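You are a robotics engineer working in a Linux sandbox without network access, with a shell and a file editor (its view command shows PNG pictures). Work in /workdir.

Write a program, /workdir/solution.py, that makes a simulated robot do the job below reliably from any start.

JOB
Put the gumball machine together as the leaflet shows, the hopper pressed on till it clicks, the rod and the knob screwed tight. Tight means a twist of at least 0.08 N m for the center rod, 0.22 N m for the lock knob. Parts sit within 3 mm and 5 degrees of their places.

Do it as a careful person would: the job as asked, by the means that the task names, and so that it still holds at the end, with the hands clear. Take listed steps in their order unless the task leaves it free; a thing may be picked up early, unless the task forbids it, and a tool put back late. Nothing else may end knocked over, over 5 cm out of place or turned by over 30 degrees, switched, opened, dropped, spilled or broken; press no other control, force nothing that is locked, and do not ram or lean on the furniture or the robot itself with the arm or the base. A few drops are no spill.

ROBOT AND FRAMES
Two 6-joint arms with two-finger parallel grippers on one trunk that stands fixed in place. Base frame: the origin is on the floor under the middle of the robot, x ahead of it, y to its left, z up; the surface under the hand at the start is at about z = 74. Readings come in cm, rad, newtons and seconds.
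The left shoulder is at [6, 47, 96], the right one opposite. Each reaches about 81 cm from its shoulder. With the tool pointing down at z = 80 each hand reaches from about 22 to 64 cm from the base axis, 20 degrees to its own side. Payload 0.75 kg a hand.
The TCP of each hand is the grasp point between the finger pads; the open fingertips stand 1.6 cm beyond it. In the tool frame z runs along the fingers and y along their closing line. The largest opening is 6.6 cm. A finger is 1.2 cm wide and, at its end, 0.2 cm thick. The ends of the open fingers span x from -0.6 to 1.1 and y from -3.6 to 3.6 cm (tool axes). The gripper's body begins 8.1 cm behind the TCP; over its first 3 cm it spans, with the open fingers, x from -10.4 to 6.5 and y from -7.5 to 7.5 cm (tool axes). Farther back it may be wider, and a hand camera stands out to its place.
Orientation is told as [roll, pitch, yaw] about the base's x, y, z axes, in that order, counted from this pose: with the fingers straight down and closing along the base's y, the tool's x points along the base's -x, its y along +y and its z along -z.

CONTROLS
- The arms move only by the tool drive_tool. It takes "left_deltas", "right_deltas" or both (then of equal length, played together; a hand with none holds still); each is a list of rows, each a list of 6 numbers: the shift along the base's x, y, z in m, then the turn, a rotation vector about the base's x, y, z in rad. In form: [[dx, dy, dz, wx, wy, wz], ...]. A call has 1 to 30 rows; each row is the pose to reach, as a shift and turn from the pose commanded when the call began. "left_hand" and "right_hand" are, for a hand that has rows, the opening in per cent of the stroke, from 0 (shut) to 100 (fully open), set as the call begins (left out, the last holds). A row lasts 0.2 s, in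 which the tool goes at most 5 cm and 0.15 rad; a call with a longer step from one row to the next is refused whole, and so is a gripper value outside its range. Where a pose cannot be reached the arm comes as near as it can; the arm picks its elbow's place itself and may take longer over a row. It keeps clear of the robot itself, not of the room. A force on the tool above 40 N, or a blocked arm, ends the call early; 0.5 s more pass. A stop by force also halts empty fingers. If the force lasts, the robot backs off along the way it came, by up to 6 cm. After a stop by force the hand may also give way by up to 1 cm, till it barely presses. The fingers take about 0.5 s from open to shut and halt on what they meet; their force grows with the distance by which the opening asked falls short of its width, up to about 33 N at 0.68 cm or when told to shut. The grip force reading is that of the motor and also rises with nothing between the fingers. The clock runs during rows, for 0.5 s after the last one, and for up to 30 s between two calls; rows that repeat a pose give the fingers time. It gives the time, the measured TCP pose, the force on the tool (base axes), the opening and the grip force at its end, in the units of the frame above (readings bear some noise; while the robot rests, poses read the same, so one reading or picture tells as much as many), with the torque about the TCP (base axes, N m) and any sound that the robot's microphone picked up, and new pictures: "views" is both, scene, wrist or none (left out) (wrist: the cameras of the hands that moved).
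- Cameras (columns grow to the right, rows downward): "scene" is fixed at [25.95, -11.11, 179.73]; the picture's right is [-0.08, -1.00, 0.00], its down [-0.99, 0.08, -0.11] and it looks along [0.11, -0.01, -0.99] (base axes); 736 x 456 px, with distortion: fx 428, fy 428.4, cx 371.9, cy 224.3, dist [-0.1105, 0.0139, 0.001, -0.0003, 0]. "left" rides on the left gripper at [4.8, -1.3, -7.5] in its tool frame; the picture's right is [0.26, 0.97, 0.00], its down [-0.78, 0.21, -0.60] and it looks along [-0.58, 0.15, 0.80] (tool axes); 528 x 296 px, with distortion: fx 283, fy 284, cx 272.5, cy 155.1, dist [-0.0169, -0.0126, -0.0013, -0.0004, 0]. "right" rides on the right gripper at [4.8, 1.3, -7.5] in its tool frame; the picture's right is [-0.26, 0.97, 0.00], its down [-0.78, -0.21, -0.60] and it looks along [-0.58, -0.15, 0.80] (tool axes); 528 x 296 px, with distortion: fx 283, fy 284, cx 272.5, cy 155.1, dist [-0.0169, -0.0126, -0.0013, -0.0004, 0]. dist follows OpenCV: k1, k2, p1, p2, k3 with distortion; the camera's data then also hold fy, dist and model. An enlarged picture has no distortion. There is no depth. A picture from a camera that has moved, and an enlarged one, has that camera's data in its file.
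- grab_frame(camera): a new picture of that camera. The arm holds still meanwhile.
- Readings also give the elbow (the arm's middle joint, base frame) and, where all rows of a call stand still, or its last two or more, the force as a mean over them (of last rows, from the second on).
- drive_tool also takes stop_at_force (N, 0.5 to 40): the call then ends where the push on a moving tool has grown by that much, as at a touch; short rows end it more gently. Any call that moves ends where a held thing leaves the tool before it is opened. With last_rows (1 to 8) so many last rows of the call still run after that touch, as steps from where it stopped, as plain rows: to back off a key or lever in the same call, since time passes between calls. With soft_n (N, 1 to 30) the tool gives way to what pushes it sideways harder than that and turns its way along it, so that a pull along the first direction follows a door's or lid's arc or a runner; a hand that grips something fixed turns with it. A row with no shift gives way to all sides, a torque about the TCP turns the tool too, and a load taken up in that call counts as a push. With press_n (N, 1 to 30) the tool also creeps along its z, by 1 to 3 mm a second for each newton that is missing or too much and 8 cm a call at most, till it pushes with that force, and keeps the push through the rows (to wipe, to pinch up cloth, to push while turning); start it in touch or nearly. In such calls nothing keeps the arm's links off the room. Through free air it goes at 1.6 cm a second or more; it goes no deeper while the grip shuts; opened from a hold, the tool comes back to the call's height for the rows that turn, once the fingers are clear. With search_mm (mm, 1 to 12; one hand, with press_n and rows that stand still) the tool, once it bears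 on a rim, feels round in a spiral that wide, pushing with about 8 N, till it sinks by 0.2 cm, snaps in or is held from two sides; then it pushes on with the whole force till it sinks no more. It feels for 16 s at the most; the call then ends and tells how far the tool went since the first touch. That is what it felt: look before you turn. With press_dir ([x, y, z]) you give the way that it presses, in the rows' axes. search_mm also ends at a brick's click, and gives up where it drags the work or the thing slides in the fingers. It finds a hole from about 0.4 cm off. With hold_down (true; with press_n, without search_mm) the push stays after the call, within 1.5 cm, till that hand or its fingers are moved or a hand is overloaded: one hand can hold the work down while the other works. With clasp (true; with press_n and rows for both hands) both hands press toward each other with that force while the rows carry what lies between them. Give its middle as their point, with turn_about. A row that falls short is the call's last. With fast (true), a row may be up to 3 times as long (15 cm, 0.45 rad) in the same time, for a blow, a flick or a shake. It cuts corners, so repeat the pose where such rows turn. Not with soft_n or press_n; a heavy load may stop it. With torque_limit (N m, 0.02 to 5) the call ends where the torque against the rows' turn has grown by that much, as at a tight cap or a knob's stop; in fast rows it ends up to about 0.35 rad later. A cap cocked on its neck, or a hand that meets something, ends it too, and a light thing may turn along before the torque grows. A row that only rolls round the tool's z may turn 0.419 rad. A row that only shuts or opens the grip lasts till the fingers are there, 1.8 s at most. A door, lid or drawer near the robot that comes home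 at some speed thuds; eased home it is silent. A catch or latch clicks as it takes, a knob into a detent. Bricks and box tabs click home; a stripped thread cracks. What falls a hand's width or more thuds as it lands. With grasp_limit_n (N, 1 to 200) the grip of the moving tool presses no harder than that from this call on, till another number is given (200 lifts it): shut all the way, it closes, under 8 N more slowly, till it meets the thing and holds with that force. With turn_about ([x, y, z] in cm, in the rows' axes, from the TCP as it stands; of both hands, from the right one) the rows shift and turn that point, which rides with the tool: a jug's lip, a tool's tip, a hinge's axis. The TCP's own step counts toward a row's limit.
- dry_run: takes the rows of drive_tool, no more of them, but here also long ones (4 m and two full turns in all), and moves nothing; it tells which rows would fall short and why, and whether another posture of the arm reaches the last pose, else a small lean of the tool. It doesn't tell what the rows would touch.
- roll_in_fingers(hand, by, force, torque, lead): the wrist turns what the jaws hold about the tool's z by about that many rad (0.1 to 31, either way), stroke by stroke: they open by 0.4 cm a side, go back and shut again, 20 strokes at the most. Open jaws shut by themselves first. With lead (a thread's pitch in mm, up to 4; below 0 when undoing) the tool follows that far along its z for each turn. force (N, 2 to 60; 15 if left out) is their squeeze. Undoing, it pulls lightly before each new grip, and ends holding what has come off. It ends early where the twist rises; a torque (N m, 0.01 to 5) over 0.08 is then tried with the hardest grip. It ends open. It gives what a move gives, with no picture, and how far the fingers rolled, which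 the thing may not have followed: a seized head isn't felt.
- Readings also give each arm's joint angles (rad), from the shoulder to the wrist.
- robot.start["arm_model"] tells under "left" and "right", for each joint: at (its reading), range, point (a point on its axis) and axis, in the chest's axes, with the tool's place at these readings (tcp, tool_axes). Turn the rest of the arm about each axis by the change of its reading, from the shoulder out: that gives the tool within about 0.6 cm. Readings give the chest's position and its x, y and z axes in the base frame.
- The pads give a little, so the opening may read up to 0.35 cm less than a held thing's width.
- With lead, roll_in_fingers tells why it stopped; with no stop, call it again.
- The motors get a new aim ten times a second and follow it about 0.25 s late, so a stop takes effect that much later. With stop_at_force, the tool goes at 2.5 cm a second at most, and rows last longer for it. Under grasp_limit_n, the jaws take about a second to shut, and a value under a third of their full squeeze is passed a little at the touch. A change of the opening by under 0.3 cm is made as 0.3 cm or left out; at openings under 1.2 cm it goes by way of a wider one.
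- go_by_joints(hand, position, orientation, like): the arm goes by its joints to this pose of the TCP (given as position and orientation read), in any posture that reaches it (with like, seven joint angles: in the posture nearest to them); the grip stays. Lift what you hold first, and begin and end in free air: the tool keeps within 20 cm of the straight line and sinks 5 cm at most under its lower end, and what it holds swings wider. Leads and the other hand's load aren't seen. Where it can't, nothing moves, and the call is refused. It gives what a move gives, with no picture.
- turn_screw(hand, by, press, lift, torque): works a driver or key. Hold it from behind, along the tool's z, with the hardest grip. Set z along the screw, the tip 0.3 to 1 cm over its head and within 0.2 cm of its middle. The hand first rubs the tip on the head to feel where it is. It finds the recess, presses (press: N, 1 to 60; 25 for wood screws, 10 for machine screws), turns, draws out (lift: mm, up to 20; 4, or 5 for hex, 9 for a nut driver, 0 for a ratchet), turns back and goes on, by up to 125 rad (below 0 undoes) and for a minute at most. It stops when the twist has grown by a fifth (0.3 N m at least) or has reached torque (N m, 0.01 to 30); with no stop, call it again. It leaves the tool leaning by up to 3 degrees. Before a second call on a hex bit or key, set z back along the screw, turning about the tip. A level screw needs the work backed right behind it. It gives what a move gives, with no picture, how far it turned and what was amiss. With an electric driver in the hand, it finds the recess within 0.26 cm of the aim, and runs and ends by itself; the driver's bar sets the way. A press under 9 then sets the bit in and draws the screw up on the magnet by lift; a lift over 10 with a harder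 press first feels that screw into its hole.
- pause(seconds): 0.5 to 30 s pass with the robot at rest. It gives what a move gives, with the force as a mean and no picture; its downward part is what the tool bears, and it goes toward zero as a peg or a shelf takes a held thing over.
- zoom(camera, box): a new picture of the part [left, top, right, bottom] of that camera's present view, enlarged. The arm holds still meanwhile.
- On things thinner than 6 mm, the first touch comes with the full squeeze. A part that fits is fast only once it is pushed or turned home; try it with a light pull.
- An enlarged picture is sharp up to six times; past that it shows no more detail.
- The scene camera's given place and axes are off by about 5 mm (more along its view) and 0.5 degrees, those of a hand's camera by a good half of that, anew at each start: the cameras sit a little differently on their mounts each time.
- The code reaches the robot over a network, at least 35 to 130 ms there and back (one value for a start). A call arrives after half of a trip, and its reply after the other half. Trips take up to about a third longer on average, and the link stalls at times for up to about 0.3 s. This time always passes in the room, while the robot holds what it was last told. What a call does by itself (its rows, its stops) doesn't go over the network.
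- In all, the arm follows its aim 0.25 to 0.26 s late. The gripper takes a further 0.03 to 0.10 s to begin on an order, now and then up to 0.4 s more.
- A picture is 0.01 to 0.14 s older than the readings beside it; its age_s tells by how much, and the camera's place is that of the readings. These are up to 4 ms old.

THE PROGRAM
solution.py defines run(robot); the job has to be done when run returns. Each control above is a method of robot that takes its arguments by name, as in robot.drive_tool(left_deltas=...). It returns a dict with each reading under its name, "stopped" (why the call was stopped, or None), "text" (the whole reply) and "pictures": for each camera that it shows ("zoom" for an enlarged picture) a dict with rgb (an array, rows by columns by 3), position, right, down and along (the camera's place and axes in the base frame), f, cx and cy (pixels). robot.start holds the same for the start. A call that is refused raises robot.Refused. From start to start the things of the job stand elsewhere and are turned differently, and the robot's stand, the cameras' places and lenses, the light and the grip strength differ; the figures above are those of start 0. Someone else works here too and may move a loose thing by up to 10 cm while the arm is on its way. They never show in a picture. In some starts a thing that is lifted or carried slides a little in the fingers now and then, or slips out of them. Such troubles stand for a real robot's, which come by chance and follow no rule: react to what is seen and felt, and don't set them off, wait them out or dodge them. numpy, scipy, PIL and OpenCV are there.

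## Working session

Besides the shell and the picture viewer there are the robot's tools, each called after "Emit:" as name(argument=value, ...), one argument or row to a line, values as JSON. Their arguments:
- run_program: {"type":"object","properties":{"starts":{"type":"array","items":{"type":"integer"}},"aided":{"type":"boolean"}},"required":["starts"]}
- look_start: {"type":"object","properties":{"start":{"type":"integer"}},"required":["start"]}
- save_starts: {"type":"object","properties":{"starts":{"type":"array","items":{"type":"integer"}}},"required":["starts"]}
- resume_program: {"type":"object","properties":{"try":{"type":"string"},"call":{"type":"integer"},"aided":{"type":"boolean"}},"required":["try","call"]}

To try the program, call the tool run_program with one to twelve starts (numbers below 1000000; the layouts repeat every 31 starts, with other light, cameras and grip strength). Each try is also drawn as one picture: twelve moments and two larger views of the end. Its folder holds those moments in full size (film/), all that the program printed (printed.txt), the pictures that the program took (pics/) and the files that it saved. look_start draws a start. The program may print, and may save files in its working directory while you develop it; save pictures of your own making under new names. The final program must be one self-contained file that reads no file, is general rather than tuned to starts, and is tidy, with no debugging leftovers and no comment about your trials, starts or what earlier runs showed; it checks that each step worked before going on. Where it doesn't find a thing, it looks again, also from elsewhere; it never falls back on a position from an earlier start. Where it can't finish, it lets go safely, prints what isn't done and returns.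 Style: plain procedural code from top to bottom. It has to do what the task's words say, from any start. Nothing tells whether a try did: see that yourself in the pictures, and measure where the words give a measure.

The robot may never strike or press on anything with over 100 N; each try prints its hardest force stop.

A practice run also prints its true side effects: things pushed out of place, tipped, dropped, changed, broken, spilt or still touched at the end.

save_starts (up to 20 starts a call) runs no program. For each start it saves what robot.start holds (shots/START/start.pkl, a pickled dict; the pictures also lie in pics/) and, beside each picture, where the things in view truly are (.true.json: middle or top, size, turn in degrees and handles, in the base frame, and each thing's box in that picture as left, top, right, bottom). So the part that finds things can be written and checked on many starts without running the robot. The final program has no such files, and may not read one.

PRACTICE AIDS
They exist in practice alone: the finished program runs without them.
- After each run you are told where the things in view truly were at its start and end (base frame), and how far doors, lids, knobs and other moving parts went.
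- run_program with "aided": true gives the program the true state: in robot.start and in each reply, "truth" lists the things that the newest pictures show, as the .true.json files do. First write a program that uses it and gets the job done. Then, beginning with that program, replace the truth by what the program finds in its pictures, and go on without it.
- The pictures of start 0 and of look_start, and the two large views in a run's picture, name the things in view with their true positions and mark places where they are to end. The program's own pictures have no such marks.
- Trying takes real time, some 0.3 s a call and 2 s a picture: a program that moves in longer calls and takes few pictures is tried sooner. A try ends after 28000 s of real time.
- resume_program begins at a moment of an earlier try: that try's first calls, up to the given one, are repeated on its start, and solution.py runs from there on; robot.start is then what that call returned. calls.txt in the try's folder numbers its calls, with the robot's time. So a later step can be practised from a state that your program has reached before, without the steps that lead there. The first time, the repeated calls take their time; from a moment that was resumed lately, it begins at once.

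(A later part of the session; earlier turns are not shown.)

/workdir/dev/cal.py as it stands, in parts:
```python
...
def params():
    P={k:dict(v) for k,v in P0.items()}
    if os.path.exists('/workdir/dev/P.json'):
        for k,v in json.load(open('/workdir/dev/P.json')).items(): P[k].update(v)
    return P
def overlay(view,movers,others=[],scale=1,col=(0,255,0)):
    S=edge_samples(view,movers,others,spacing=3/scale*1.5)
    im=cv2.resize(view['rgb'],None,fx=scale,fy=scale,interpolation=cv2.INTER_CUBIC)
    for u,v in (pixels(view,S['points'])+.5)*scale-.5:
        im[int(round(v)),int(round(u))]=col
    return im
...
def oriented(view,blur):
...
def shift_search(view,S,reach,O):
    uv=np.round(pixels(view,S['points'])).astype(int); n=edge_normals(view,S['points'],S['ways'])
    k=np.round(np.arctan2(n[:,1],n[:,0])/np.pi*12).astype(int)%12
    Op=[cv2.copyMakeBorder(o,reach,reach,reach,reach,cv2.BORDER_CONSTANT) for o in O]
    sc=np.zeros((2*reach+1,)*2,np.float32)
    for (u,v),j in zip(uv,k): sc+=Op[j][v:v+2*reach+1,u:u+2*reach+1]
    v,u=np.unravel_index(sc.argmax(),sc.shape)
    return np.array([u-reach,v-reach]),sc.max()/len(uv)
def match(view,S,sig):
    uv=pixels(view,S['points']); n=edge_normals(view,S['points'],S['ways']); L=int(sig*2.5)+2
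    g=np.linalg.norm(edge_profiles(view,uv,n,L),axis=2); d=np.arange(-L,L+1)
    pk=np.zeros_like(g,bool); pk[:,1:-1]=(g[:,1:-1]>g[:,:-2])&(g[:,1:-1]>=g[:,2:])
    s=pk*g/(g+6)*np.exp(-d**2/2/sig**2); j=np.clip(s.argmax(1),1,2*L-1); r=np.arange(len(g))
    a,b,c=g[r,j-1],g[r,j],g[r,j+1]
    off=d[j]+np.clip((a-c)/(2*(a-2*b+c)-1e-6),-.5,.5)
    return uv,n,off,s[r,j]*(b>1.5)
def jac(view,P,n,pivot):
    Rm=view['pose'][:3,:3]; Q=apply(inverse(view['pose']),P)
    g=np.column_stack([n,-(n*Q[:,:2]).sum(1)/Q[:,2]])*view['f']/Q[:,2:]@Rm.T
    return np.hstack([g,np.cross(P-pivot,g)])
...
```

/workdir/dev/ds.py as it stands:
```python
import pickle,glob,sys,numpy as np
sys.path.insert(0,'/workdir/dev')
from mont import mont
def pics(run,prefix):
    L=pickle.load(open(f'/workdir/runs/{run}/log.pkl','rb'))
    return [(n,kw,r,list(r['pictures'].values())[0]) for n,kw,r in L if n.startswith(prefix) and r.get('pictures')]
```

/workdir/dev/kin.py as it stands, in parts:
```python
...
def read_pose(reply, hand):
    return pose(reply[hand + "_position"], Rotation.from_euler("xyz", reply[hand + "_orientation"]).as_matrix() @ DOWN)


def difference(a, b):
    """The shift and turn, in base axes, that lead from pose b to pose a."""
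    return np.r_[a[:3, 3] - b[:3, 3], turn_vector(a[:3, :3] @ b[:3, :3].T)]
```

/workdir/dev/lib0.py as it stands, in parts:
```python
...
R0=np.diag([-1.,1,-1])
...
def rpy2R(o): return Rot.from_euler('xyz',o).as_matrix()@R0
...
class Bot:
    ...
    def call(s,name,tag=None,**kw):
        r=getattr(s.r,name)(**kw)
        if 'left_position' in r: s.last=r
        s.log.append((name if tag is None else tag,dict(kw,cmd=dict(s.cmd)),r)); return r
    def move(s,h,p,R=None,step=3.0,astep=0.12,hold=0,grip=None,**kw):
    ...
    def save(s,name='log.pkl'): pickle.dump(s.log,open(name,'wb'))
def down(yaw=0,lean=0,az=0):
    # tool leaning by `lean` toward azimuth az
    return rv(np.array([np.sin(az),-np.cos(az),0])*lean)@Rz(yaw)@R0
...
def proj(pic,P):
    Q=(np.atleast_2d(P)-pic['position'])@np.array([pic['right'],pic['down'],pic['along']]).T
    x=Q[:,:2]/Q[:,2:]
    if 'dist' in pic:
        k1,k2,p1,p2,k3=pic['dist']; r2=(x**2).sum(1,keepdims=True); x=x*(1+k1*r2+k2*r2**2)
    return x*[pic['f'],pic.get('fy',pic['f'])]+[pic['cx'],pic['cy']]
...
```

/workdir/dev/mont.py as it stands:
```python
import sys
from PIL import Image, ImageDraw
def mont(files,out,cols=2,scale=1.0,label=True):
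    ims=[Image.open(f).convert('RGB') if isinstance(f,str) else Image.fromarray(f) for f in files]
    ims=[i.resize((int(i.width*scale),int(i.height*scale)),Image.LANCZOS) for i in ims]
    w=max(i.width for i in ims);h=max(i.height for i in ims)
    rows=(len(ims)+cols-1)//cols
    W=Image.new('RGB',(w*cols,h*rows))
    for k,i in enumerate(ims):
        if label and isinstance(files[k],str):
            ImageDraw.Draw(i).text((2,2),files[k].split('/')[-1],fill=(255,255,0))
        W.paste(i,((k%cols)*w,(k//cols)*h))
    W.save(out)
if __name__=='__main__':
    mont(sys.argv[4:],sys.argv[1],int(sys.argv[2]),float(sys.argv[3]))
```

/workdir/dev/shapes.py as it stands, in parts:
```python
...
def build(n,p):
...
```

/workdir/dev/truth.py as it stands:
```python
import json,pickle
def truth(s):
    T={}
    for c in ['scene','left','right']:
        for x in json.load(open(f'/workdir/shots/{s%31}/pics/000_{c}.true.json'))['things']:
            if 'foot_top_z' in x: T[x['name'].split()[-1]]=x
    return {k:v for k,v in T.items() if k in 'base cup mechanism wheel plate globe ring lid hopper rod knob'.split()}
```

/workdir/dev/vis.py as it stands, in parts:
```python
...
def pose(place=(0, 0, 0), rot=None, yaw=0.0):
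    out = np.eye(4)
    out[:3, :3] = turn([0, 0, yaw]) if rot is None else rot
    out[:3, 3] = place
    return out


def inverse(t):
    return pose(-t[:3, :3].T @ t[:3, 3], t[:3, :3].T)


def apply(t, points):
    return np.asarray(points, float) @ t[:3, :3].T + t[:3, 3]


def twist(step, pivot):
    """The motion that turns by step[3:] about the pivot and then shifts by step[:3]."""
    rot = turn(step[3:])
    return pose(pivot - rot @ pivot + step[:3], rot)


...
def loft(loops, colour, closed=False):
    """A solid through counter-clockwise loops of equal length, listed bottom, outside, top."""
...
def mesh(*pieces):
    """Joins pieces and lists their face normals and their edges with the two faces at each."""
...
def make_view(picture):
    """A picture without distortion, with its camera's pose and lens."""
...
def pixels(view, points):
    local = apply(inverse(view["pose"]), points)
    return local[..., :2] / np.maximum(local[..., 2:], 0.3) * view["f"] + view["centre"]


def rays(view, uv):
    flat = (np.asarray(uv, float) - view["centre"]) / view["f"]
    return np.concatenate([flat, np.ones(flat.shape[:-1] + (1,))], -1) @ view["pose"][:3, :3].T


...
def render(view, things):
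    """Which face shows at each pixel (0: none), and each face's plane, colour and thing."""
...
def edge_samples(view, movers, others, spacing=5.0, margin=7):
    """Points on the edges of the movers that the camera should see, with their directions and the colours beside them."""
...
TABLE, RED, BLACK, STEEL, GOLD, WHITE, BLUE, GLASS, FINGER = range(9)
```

View /tmp/a.png

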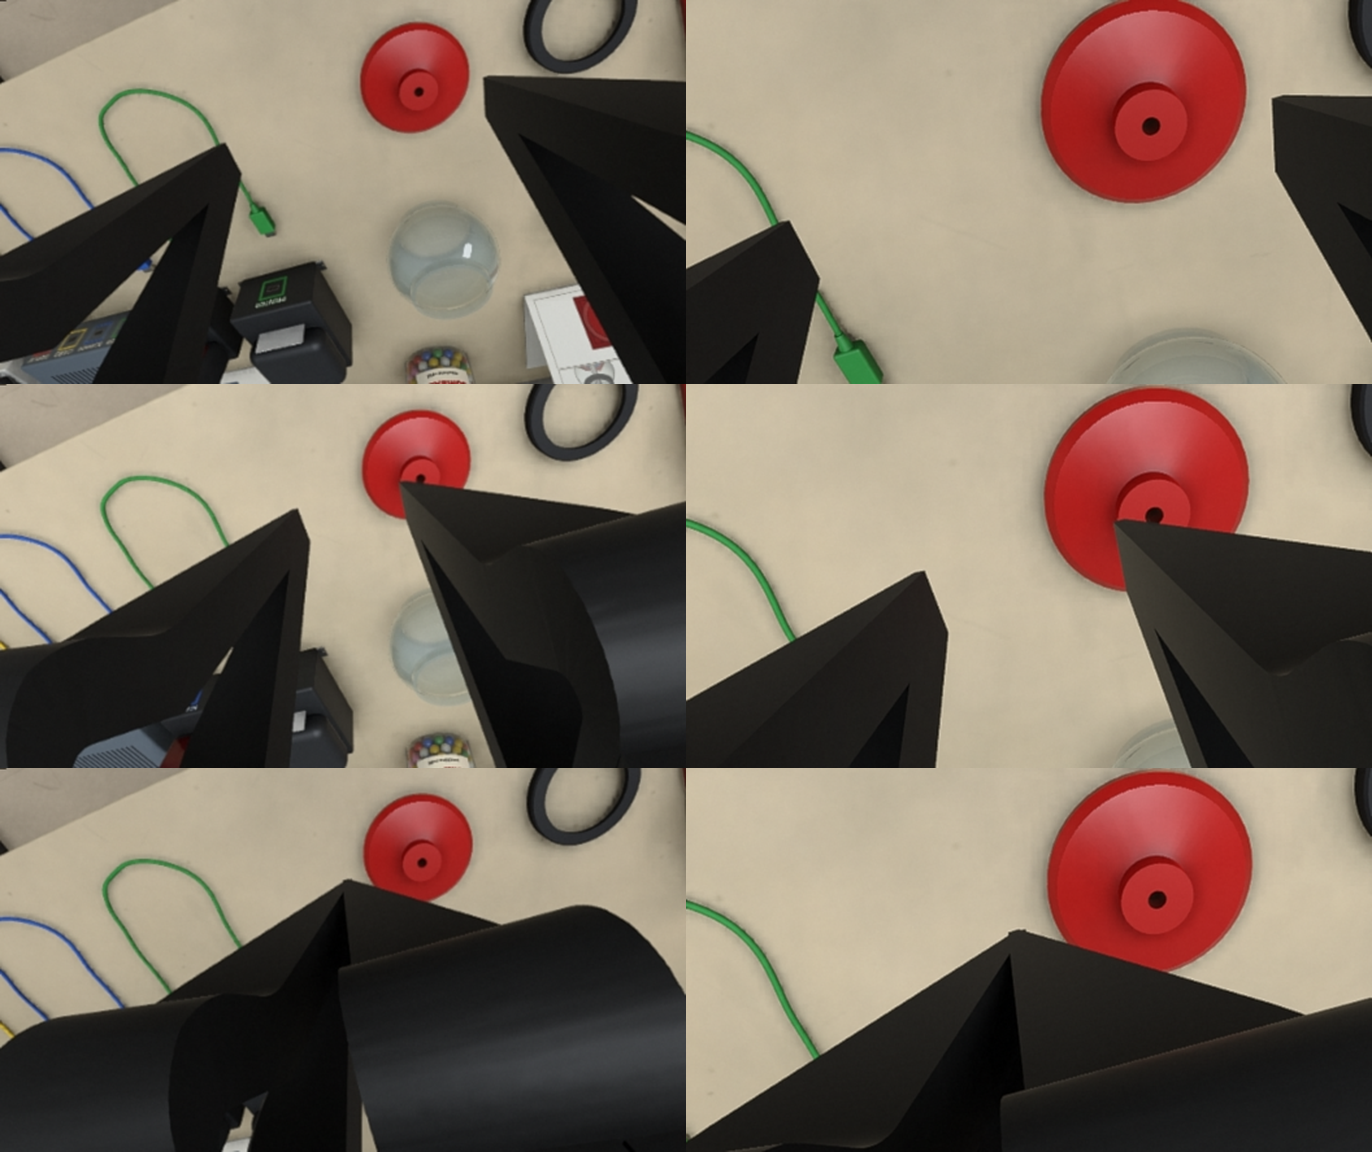

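```bash
cd /workdir/dev && cat > fingfit.py <<'EOF'
from cal import *
from kin import *
from scipy.optimize import least_squares
def finger(p,s):
    # tip at z=1.6; inner face y=0
    L=[]
    for z in(-2.5,1.6):
        d=1.6-z; a0=p['a']+p['s0']*d; a1=p['a']+p['s1']*d; t=p['t']+p['sy']*d; b0=p['b']+p['o0']*d; b1=p['b']+p['o1']*d
        L.append([(-a0,0,z),(a1,0,z),(b1,t,z),(-b0,t,z)])
    L=np.array(L)
    if s<0: L=(L*[1,-1,1])[:,::-1]
    return mesh(loft(L,FINGER))
if __name__=='__main__':
    p=dict(a=.6,b=.6,t=.15,s0=.2,s1=.2,sy=.3,o0=.2,o1=.2)
    V=[]
    for run in['006_start0','006_start8','006_start5']:
        for _,kw,r,pic in pics(run,'zfing'):
            h=kw['camera']; st=kw['state']; v=make_view(pic); v['pose']=inverse(read_pose(st,h))@v['pose']
            V.append(dict(run=run,v=v,w=st[h+'_gripper_width'],h=h))
    print([(x['run'],x['h'],x['w']) for x in V]); print(V[0]['v']['pose'],V[5]['v']['pose'],V[10]['v']['pose'])
    ims=[overlay(x['v'],[(finger(p,s),pose([0,s*x['w']/2,0])) for s in(1,-1)]) for x in V[:15:1] if x['w']>2]
    mont(ims,'/tmp/a.png',3,1)
    pickle.dump(V,open('/tmp/VF.pkl','wb'))
EOF
python3 fingfit.py
```

```text
[('006_start0', 'right', 6.6), ('006_start0', 'right', 4.6), ('006_start0', 'right', 2.6), ('006_start0', 'right', 1.0), ('006_start0', 'right', 0.0), ('006_start8', 'right', 6.6), ('006_start8', 'right', 4.6), ('006_start8', 'right', 2.6), ('006_start8', 'right', 1.0), ('006_start8', 'right', 0.0), ('006_start5', 'left', 6.6), ('006_start5', 'left', 4.6), ('006_start5', 'left', 2.6), ('006_start5', 'left', 0.99), ('006_start5', 'left', 0.0)]
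[[-0.26 -0.78 -0.58  4.85]
 [ 0.97 -0.2  -0.15  1.22]
 [ 0.   -0.6   0.8  -7.44]
 [ 0.    0.    0.    1.  ]] [[-0.25 -0.78 -0.58  4.75]
 [ 0.97 -0.2  -0.15  1.29]
 [ 0.   -0.6   0.8  -7.47]
 [ 0.    0.    0.    1.  ]] [[ 0.26 -0.78 -0.58  4.8 ]
 [ 0.97  0.21  0.15 -1.23]
 [-0.   -0.6   0.8  -7.42]
 [ 0.    0.    0.    1.  ]]
```

View /tmp/a.png

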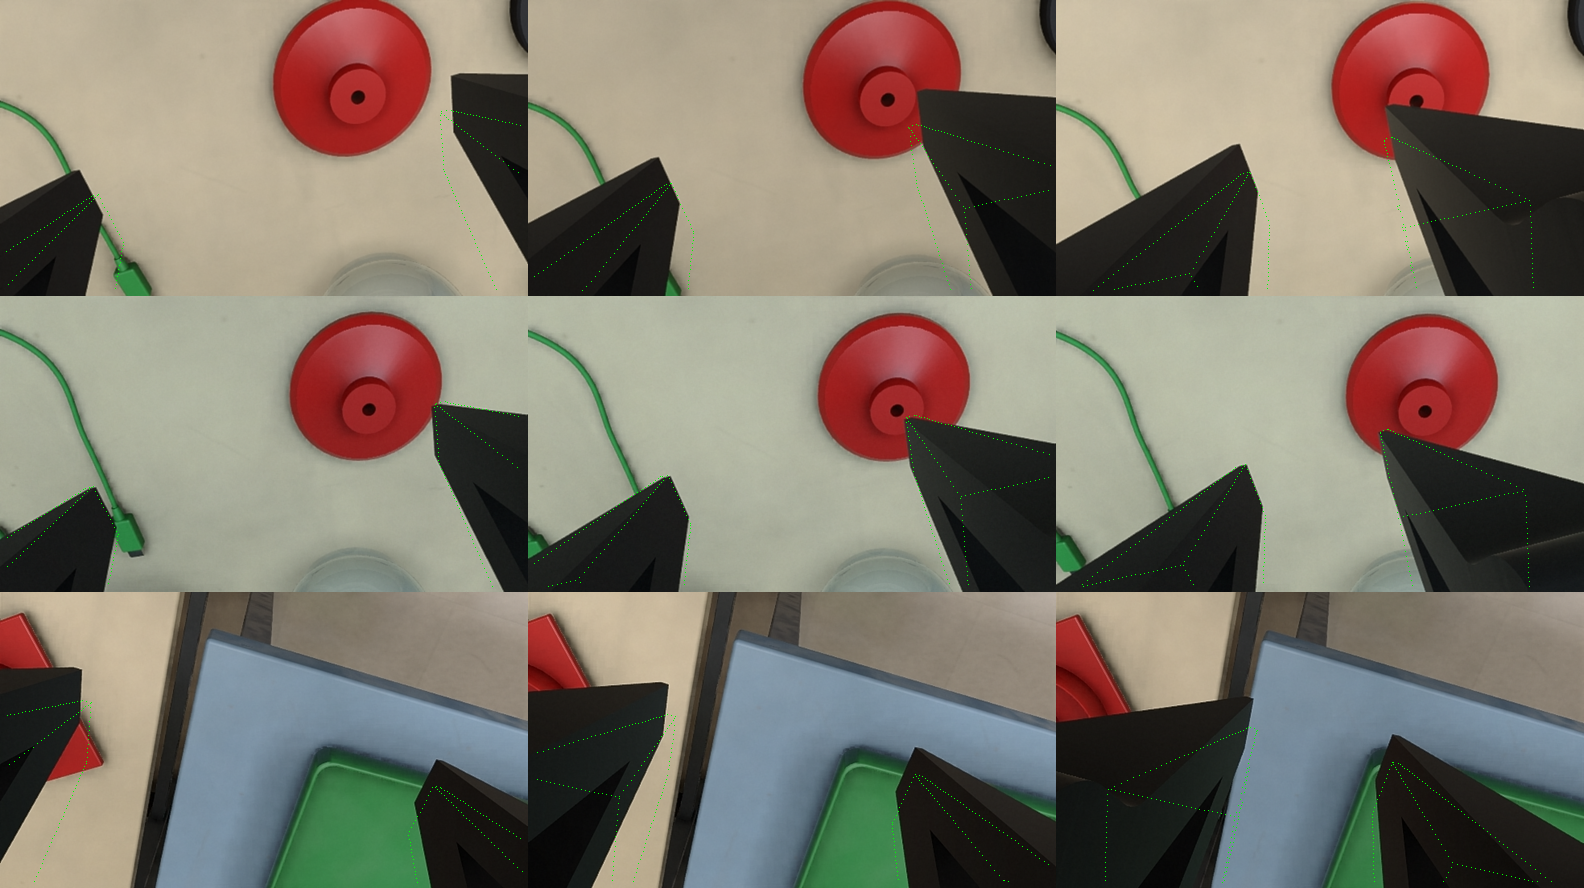

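```bash
cd /workdir/dev && cat > fingfit2.py <<'EOF'
from fingfit import *
V=pickle.load(open('/tmp/VF.pkl','rb'))
p=dict(a=.6,b=.6,t=.15,s0=.17,s1=.17,sy=.3,o0=.17,o1=.17)
def both(p,w):
    A=[finger(p,s) for s in(1,-1)]
    return mesh(*[dict(points=a['points']+[0,s*w/2,0],faces=a['faces'],colours=list(a['colours'])) for a,s in zip(A,(1,-1))])
def samples(v,M,T):
    S=edge_samples(v,[(M,T)],[],spacing=3)
    k=(S['colours']==TABLE).any(1)&(apply(inverse(T),S['points'])[:,2]>-2.2)
    return {a:b[k] for a,b in S.items()}
runs=sorted({x['run'] for x in V}); T={}
for r in runs:
    x=[x for x in V if x['run']==r][1]; S=samples(x['v'],both(p,x['w']),np.eye(4))
    sh,sc=shift_search(x['v'],S,50,oriented(x['v'],3)); c=np.array([0,0,1.6]); uv=pixels(x['v'],c)
    d=apply(inverse(x['v']['pose']),c)[2]; T[r]=pose((rays(x['v'],uv+sh)-rays(x['v'],uv))*d); print(r,sh,sc)
V=[x for x in V if x['w']>2]
names=['b','t','s0','s1','sy','o0','o1']
for sig in(8,8,6,6,5,4,3,3,2,2,2,1.5,1.5,1.5):
    N=len(names)+6*len(runs); H=np.diag(np.r_[np.ones(len(names))/.05**2,np.tile(1/np.square([.3,.3,.3,.005,.005,.005]),3)]); g=np.zeros(N)
    for i,r in enumerate(runs):
        C=[x for x in V if x['run']==r][0]['v']['pose']; e=difference(T[r]@C,C); s=slice(len(names)+6*i,len(names)+6*i+6); g[s]-=H[s,s]@e
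    res=[]
    for x in V:
        v=x['v']; M=both(p,x['w']); Tr=T[x['run']]; S=samples(v,M,Tr); uv,nr,off,w=match(v,S,sig); J=jac(v,S['points'],nr,v['pose'][:3,3])
        dV=np.array([(both(dict(p,**{k:p[k]+1e-3}),x['w'])['points']-M['points'])/1e-3 for k in names])
        e=M['edges'][S['source'][:,1].astype(int)]; t=S['source'][:,2][None,:,None]
        K=(((dV[:,e[:,0]]*(1-t)+dV[:,e[:,1]]*t)@Tr[:3,:3].T)*J[None,:,:3]).sum(2).T
        A=np.zeros((len(J),N)); A[:,:len(names)]=K; i=len(names)+6*runs.index(x['run']); A[:,i:i+6]=J
        H+=A.T@(A*w[:,None])/sig**2; g+=A.T@(w*off)/sig**2; res.append(np.sqrt((w*off**2).sum()/w.sum()))
    d=np.linalg.solve(H,g)
    for k,y in zip(names,d): p[k]+=y
    for i,r in enumerate(runs):
        C=[x for x in V if x['run']==r][0]['v']['pose']; T[r]=twist(d[len(names)+6*i:][:6],C[:3,3])@T[r]
print({k:round(v,3) for k,v in p.items()},np.array(res))
for r in runs:
    C=[x for x in V if x['run']==r][0]['v']['pose']; print(r,difference(inverse(T[r])@C,C)*[1,1,1,57,57,57])
mont([overlay(x['v'],[(both(p,x['w']),T[x['run']])]) for x in V[::2]],'/tmp/a.png',3,1)
EOF
python3 fingfit2.py
```

```text
006_start0 [  9 -41] 0.16683531
006_start5 [39 13] 0.20330566
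006_start8 [-1 -6] 0.27537087
{'a': 0.6, 'b': np.float64(0.52), 't': np.float64(0.224), 's0': np.float64(0.015), 's1': np.float64(0.31), 'sy': np.float64(0.417), 'o0': np.float64(0.17), 'o1': np.float64(0.209)} [0.96 1.02 0.87 0.74 0.92 0.63 1.26 0.83 1.74]
006_start0 [-0.82 -0.23  0.44 -0.66 -0.06  0.17]
006_start5 [-0.12 -0.85  1.05 -0.69 -0.2   0.17]
006_start8 [ 0.02  0.07 -0.13  0.31  0.15 -0.06]
```

View /tmp/a.png

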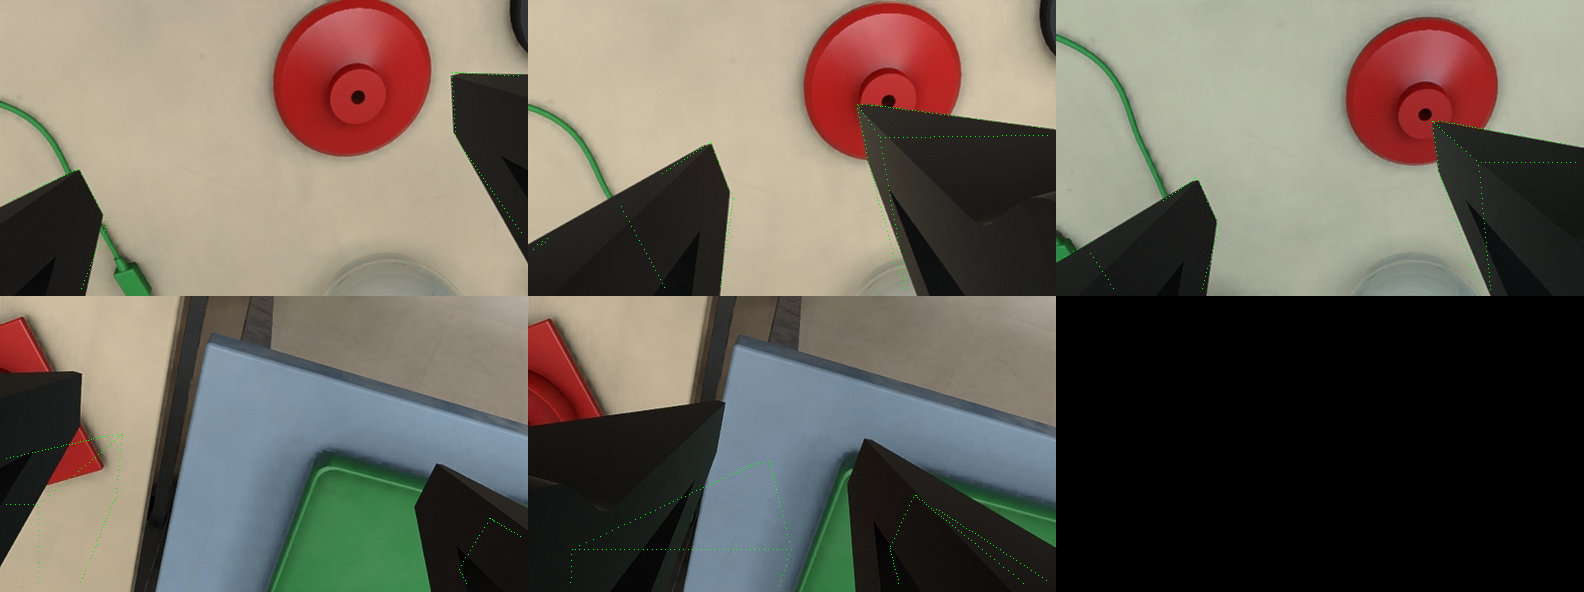

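```bash
cd /workdir && python3 -c "
import sys; sys.path.insert(0,'dev')
from ds import *
L=pickle.load(open('runs/004_start1/log.pkl','rb'))
mont([L[i][2]['pictures']['left']['rgb'] for i in (148,150,152,154)],'/tmp/a.png',2,1.4)
for i in (148,149,151,153): print([L[i][2].get(k) for k in ('right_position','right_orientation','left_position','left_orientation','right_gripper_width')])
"
```

```text
[[37.94, -10.14, 99.93], [-0.028, -0.005, 0.002], [35.8, 22.08, 104.46], [-0.019, -0.786, -1.567], 6.6]
[[38.0, -10.0, 99.59], [-0.019, 0.009, 0.797], [35.85, 22.04, 104.47], [-0.021, -0.792, -1.569], 6.6]
[[37.98, -9.94, 99.26], [0.003, 0.01, 1.567], [35.85, 22.05, 104.49], [-0.021, -0.792, -1.567], 6.6]
[[37.86, -10.05, 100.0], [-0.026, -0.012, -0.785], [35.87, 22.05, 104.48], [-0.023, -0.792, -1.567], 6.6]
```

View /tmp/a.png

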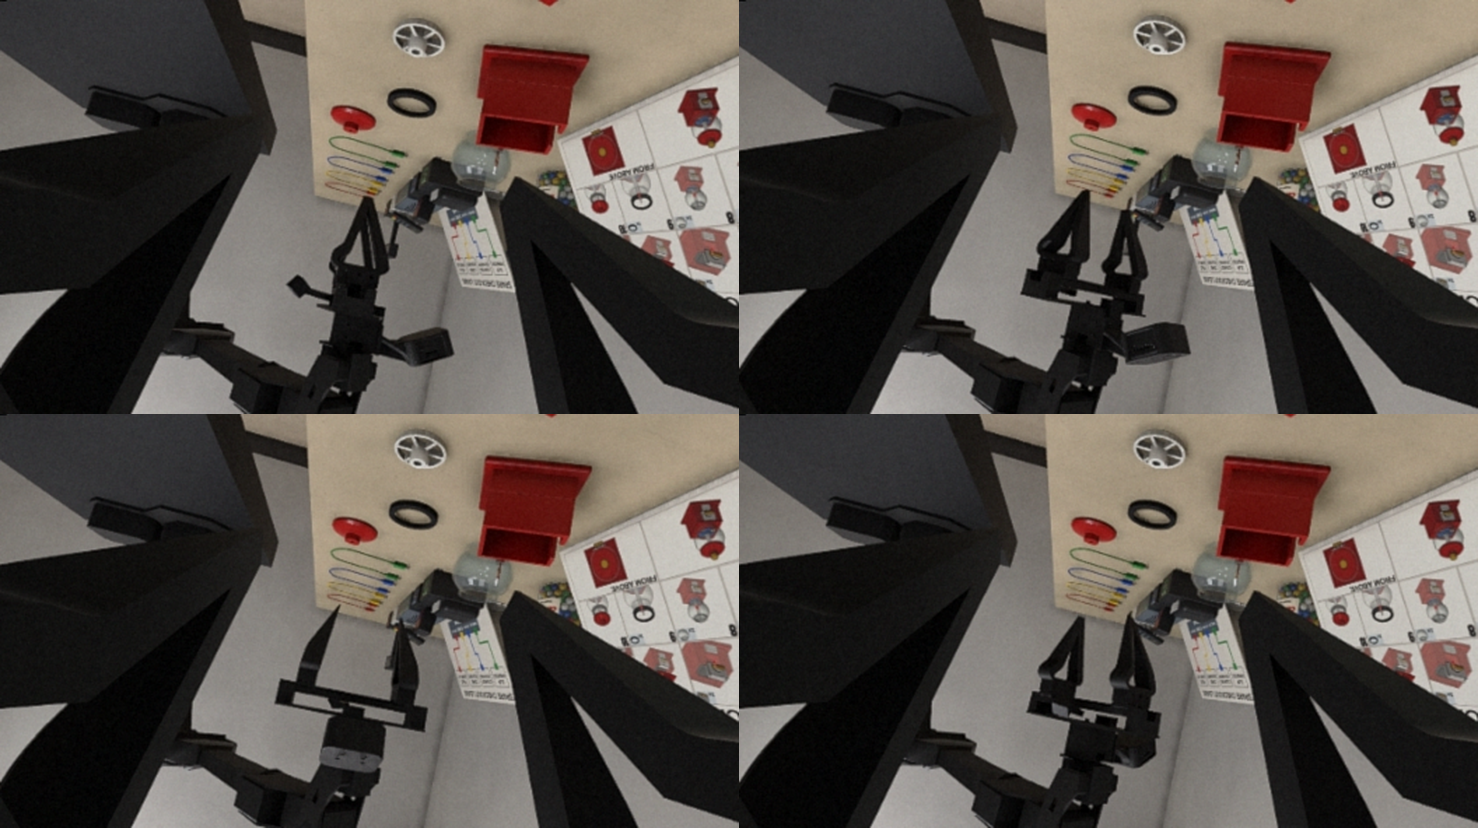

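```bash
cd /workdir/dev && cat > e6.py <<'EOF'
def run(robot):
    b=Bot(robot)
    for h in b.cmd: b.cmd[h]=(b.cmd[h][0],R0)
    try:
        b.move('left',[36,25,106]); b.move('right',[38,-12,101])
        b.move('left',[36,10,99],rpy2R([0,-.95,-1.57]))
        for y in (0,.8,1.57,2.3,-.8):
            b.move('right',[38,-12,101],down(y),views='wrist',tag='own')
            r=b.call('grab_frame',camera='left',tag='side')
            u,v=proj(r['pictures']['left'],b.pose('right')[0]+[0,0,2.5])[0]
            b.call('zoom',tag='zside',camera='left',box=[int(u-110),int(v-62),int(u+110),int(v+62)]); b.log[-1][1]['state']=b.last
    finally: b.save()
EOF
cat lib0.py e6.py > ../solution.py
```

```text
(no output)
```

Emit:
run_program(
  starts=[8],
)

```text
start 8: the program ran to its end; ended at 20 s after 18 calls; force stops 0; side effects: none; picture: runs/010_start8/film.png
truly, at the start (base frame, cm): machine base middle [46.7, -16.3, 78.5], turned -91.0 degrees; coin cup middle [35.6, -6.9, 75.9], turned -178.0 degrees; coin mechanism middle [29.0, 11.3, 76.2], turned -101.0 degrees; candy wheel middle [63.8, -5.4, 75.2], turned -75.0 degrees; brush plate middle [53.9, 8.7, 74.8], turned 17.0 degrees; globe middle [56.4, -44.5, 78.8], turned 139.0 degrees; sealing ring middle [32.3, -23.5, 74.6], turned -44.0 degrees; machine lid middle [39.2, -41.7, 75.5], turned 56.0 degrees; hopper middle [41.8, 9.2, 76.5], turned 164.0 degrees; center rod middle [58.3, -27.5, 79.9], turned 90.0 degrees; lock knob middle [60.7, -13.8, 75.0], turned -14.0 degrees
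truly, at the end (base frame, cm): machine base middle [46.7, -16.3, 78.5], turned -91.0 degrees; coin cup middle [35.6, -6.9, 75.9], turned -178.0 degrees; coin mechanism middle [29.0, 11.3, 76.2], turned -101.0 degrees; candy wheel middle [63.8, -5.4, 75.2], turned -75.0 degrees; brush plate middle [53.9, 8.7, 74.8], turned 17.0 degrees; globe middle [56.4, -44.5, 78.8], turned 139.0 degrees; sealing ring middle [32.3, -23.5, 74.6], turned -44.0 degrees; machine lid middle [39.2, -41.7, 75.5], turned 56.0 degrees; hopper middle [41.8, 9.2, 76.5], turned 164.0 degrees; center rod middle [58.3, -27.5, 79.9], turned 90.0 degrees; lock knob middle [60.7, -13.8, 75.0], turned -14.0 degrees
```

```bash
cd /workdir && python3 -c "
import sys; sys.path.insert(0,'dev')
from cal import *
from kin import *
ims=[]
for _,kw,r,p in pics('010_start8','zside'):
    v=make_view(p); T=read_pose(kw['state'],'right'); im=(255*(p['rgb']/255)**.55).astype(np.uint8).copy()
    for z in range(-8,3,1):
      for y in (3.3,-3.3):
        u=pixels(v,apply(T,[0,y,z])); cv2.circle(im,tuple(u.round().astype(int).tolist()),1,(0,255,0) if y>0 else (255,0,0),-1)
    ims.append(im)
mont(ims[:4],'/tmp/a.png',2,1.4)
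"
```

```text
(no output)
```

View /tmp/a.png

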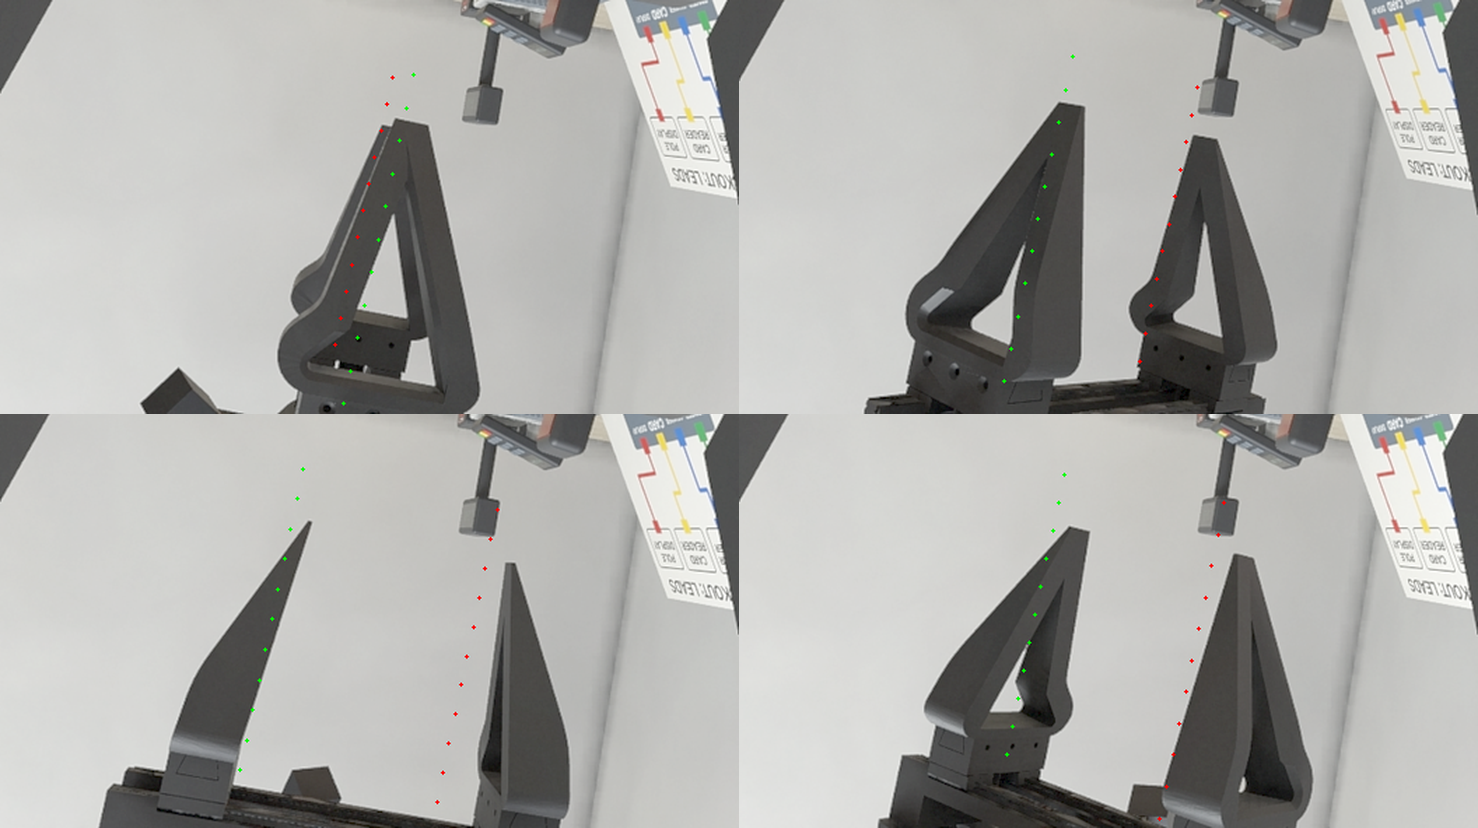

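```bash
cd /workdir/dev && cat > fingfit3.py <<'EOF'
from cal import *
from kin import *
def both(p,w):
    out=[]
    for s in(1,-1):
        L=[]
        for z in(-3.2,1.6):
            d=1.6-z; a0=p['a']+p['s0']*d; a1=p['a']+p['s1']*d; t=p['t']+p['sy']*d; y=w/2+p['y0']+p['si']*d
            L.append([(-a0,y,z-p['sl']*(z>0)),(a1,y,z+p['sl']*(z>0)),(a1,y+t,z+p['sl']*(z>0)),(-a0,y+t,z-p['sl']*(z>0))])
        L=np.array(L)
        if s<0: L=(L*[1,-1,1])[:,::-1]
        out.append(loft(L,FINGER))
    return mesh(*out)
def samples(v,M,T):
    S=edge_samples(v,[(M,T)],[],spacing=3)
    k=(S['colours']==TABLE).any(1)&(apply(inverse(T),S['points'])[:,2]>-3.0)
    return {a:b[k] for a,b in S.items()}
def dark(v):
    g=v['rgb'].max(2).astype(np.float32); m=np.clip((95-g)/30,0,1); w=dict(v); w['image']=cv2.GaussianBlur(np.dstack([m*100]*3),(0,0),.8); return w
p=dict(a=.57,t=.17,s0=.22,s1=.25,sy=.33,y0=0,si=0,sl=0)
V=[x for x in pickle.load(open('/tmp/VF.pkl','rb')) if x['w']>2]
for i,(_,kw,r,pic) in enumerate(pics('010_start8','zside')):
    v=make_view(pic); v['pose']=inverse(read_pose(kw['state'],'right'))@v['pose']; V.append(dict(run='s%d'%i,v=v,w=6.6))
runs=sorted({x['run'] for x in V}); T={}; C={}
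for r in runs:
    x=[x for x in V if x['run']==r][0]; S=samples(x['v'],both(p,x['w']),np.eye(4)); C[r]=x['v']['pose']
    sh,sc=shift_search(x['v'],S,60,oriented(dark(x['v']),3)); c=np.array([0,0,0.]); uv=pixels(x['v'],c)
    d=apply(inverse(x['v']['pose']),c)[2]; T[r]=pose((rays(x['v'],uv+sh)-rays(x['v'],uv))*d)
for it,sig in enumerate((8,8,6,6,5,4,3,3,2,2,2,1.5,1.5,1.5,1.5,1.5)):
    names=list(p); n=len(names); N=n+6*len(runs)
    H=np.diag(np.r_[np.ones(n)/(.002 if it<4 else .05)**2,np.concatenate([1/np.square([.3,.3,.3,.005,.005,.005] if r[0]=='0' else [3,3,3,.05,.05,.05]) for r in runs])]); g=np.zeros(N)
    for i,r in enumerate(runs):
        e=difference(T[r]@C[r],C[r]); s=slice(n+6*i,n+6*i+6); g[s]-=H[s,s]@e
    res=[]
    for x in V:
        v=x['v']; M=both(p,x['w']); Tr=T[x['run']]; S=samples(v,M,Tr); uv,nr,off,w=match(dark(v) if it<6 else v,S,sig); J=jac(v,S['points'],nr,v['pose'][:3,3])
        dV=np.array([(both(dict(p,**{k:p[k]+1e-3}),x['w'])['points']-M['points'])/1e-3 for k in names])
        e=M['edges'][S['source'][:,1].astype(int)]; t=S['source'][:,2][None,:,None]
        K=(((dV[:,e[:,0]]*(1-t)+dV[:,e[:,1]]*t)@Tr[:3,:3].T)*J[None,:,:3]).sum(2).T
        A=np.zeros((len(J),N)); A[:,:n]=K; i=n+6*runs.index(x['run']); A[:,i:i+6]=J
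        H+=A.T@(A*w[:,None])/sig**2; g+=A.T@(w*off)/sig**2; res.append(np.sqrt((w*off**2).sum()/w.sum()))
    d=np.linalg.solve(H,g)
    for k,y in zip(names,d): p[k]+=y
    for i,r in enumerate(runs): T[r]=twist(d[n+6*i:][:6],C[r][:3,3])@T[r]
print({k:round(float(v),3) for k,v in p.items()},np.array(res))
for r in runs: print(r,difference(inverse(T[r])@C[r],C[r])*[1,1,1,57,57,57])
mont([overlay(x['v'],[(both(p,x['w']),T[x['run']])]) for x in [V[i] for i in(0,7,9,11)]],'/tmp/a.png',2,1)
EOF
python3 fingfit3.py
```

```text
{'a': 0.499, 't': 0.163, 's0': 0.362, 's1': 0.199, 'sy': 0.348, 'y0': -0.005, 'si': 0.104, 'sl': 0.007} [0.75 1.04 0.36 0.24 0.41 0.43 0.25 0.56 0.59 0.35 0.09 0.27 0.08 0.06]
006_start0 [-0.89 -0.16  0.41 -0.24  0.13  0.  ]
006_start5 [-0.61  0.12  0.01 -0.28 -0.24 -0.26]
006_start8 [-0.    0.12 -0.13  0.44  0.    0.11]
s0 [-0.53  0.62 -0.65 -3.34 -0.64  1.69]
s1 [-0.75 -0.78 -0.8  -2.35 -2.75  2.82]
s2 [ 0.37 -0.5   0.44  0.24 -1.6   2.07]
s3 [-0.23  0.05 -0.84  2.29 -3.    1.35]
s4 [-0.35 -0.05 -0.44 -2.35  1.96  1.16]
```

View /tmp/a.png

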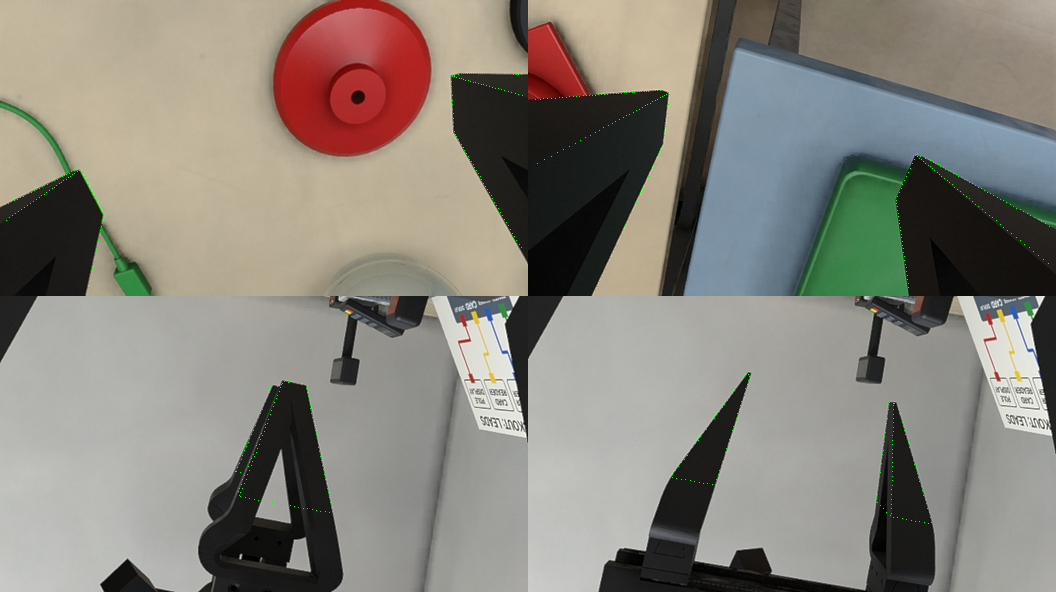

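```bash
cd /workdir/dev && cat > colstat.py <<'EOF'
from cal import *
P=params(); M={n:build(n,P[n]) for n in P}
F={}; tab=[]
for s in range(31):
    st=pickle.load(open(f'/workdir/shots/{s}/start.pkl','rb')); v=make_view(st['pictures']['scene']); tr=truth(s)
    uv=pixels(v,np.array([[x,y,74] for x in range(36,62,2) for y in range(-45,15,2)])).round().astype(int)
    px=v['rgb'][uv[:,1],uv[:,0]].astype(float); px=px[px.min(1)>70]; tab.append(np.median(px,0))
print(np.array(tab).astype(int).tolist())
for n in 'base cup mechanism hopper wheel plate rod globe ring lid knob stand'.split():
    if not os.path.exists(f'/tmp/V_{n}.pkl'): continue
    for x in pickle.load(open(f'/tmp/V_{n}.pkl','rb')):
        v=x['v']; d=render(v,[(M[n],x['T'])]+x['o']); c=d['colours'][d['index']].astype(np.uint8); rgb=cv2.GaussianBlur(v['rgb'].astype(np.float32),(0,0),1)
        t=np.median(rgb[c==TABLE],0)
        for k in np.unique(c):
            m=cv2.erode((c==k).astype(np.uint8),np.ones((5,5),np.uint8))>0
            if k==FINGER or m.sum()<20: continue
            p=rgb[m][np.random.randint(m.sum(),size=300)]; r,g,b=p.T
            F.setdefault((k,n if k else ''),[]).append(np.column_stack([(r-g)/(r+g+20),(b-r)/(b+r+20),(g-b)/(g+b+20),p.max(1),p.max(1)/t.max()]))
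for k in sorted(F):
    a=np.vstack(F[k]); print('TABLE RED BLACK STEEL GOLD WHITE BLUE'.split()[k[0]],k[1],*[np.percentile(a[:,i],[3,15,50,85,97]) for i in range(5)])
EOF
python3 colstat.py
```

```text
[[190, 171, 146], [207, 182, 154], [172, 160, 137], [204, 185, 161], [178, 164, 143], [161, 148, 123], [231, 216, 196], [141, 130, 116], [180, 170, 146], [202, 179, 160], [201, 184, 160], [190, 170, 141], [210, 200, 172], [180, 154, 128], [213, 188, 159], [167, 153, 134], [166, 161, 145], [163, 155, 135], [175, 159, 136], [166, 152, 132], [151, 149, 133], [174, 160, 138], [203, 179, 156], [182, 154, 124], [227, 196, 161], [188, 158, 119], [148, 141, 124], [174, 158, 135], [198, 175, 151], [179, 164, 142], [171, 170, 147]]
TABLE  [-0.03  0.02  0.04  0.05  0.5 ] [-0.54 -0.13 -0.1  -0.07  0.04] [-0.03  0.03  0.07  0.09  0.1 ] [ 49.65 115.17 153.96 179.41 202.07] [0.32 0.78 1.   1.09 1.22]
RED base [0.15 0.3  0.52 0.64 0.71] [-0.72 -0.65 -0.55 -0.31 -0.17] [-0.02 -0.01  0.02  0.07  0.1 ] [ 38.64  63.78 102.37 147.79 186.1 ] [0.27 0.44 0.66 0.89 1.04]
RED hopper [0.26 0.44 0.58 0.66 0.7 ] [-0.72 -0.68 -0.59 -0.45 -0.28] [-0.01 -0.    0.02  0.04  0.07] [ 54.54  82.75 117.92 146.13 163.75] [0.35 0.53 0.74 0.91 0.97]
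RED lid [0.21 0.35 0.58 0.63 0.67] [-0.7  -0.66 -0.59 -0.34 -0.2 ] [-0.04 -0.01  0.02  0.05  0.07] [ 96.72 122.56 142.45 171.55 191.12] [0.65 0.79 0.91 1.04 1.2 ]
BLACK cup [-0.02 -0.01 -0.    0.02  0.04] [-0.11 -0.05  0.01  0.05  0.06] [-0.05 -0.04 -0.01  0.03  0.07] [ 4.9  11.5  28.99 51.82 68.73] [0.03 0.08 0.2  0.32 0.39]
BLACK mechanism [-0.01 -0.01 -0.    0.01  0.01] [-0.02 -0.01  0.    0.02  0.03] [-0.03 -0.02 -0.    0.01  0.02] [25.75 26.67 30.88 69.99 82.8 ] [0.17 0.18 0.2  0.46 0.54]
BLACK ring [-0.03 -0.01  0.    0.02  0.04] [-0.09 -0.03  0.02  0.04  0.05] [-0.05 -0.03 -0.01  0.02  0.06] [ 7.75 20.49 36.75 50.1  56.11] [0.06 0.15 0.25 0.31 0.36]
BLACK stand [-0.05 -0.03 -0.02  0.    0.03] [-0.09 -0.01  0.05  0.08  0.1 ] [-0.07 -0.06 -0.03  0.01  0.07] [ 17.51  33.74  59.39  80.51 120.92] [0.12 0.22 0.41 0.51 0.8 ]
STEEL base [-0.    0.    0.01  0.21  0.51] [-0.55 -0.24 -0.01  0.    0.01] [-0.02 -0.01  0.    0.03  0.1 ] [ 43.7   67.89 107.84 254.14 254.85] [0.3  0.45 0.75 1.27 1.61]
STEEL hopper [-0.    0.    0.01  0.05  0.09] [-0.14 -0.06 -0.01  0.01  0.02] [-0.02 -0.01 -0.    0.02  0.05] [ 58.64  79.9  131.58 215.58 243.95] [0.39 0.5  0.84 1.26 1.56]
STEEL mechanism [-0.    0.    0.01  0.05  0.09] [-0.25 -0.13 -0.01 -0.    0.02] [-0.01 -0.01  0.01  0.08  0.17] [ 73.32 106.68 134.97 237.68 254.86] [0.46 0.66 0.85 1.38 1.67]
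GOLD knob [0.06 0.13 0.17 0.2  0.25] [-0.71 -0.68 -0.63 -0.52 -0.39] [0.3  0.41 0.51 0.56 0.59] [ 66.47  85.57 108.65 156.16 247.95] [0.44 0.55 0.69 0.99 1.55]
GOLD mechanism [0.05 0.1  0.13 0.16 0.19] [-0.69 -0.63 -0.6  -0.5  -0.41] [0.36 0.41 0.51 0.54 0.59] [ 83.66 109.17 136.93 216.12 254.66] [0.51 0.66 0.87 1.39 1.67]
WHITE wheel [0.   0.01 0.01 0.02 0.03] [-0.09 -0.06 -0.03 -0.02 -0.  ] [-0.    0.01  0.02  0.04  0.06] [ 54.2   85.62 151.63 200.22 229.68] [0.36 0.51 0.92 1.24 1.3 ]
BLUE plate [-0.28 -0.25 -0.21 -0.14 -0.04] [0.2  0.38 0.46 0.52 0.57] [-0.35 -0.31 -0.27 -0.24 -0.16] [ 40.46  65.16 122.51 154.13 169.82] [0.25 0.39 0.77 0.93 1.05]
```

```bash
cd /workdir && python3 -c "
import sys; sys.path.insert(0,'dev')
from ds import *
A=[]
for n,idx in (('hopper',(0,1,4)),('globe',(0,1,4)),('rod',(0,1,4)),('ring',(0,1,4))):
    P=[p['rgb'] for r in ('005_start0','005_start7','005_start5') for _,_,_,p in pics(r,'zoom '+n)]
    print(n,len(P)); A+=[P[i] for i in idx]
mont(A,'/tmp/a.png',3,1)
"
```

```text
hopper 6
globe 6
rod 6
ring 5
```

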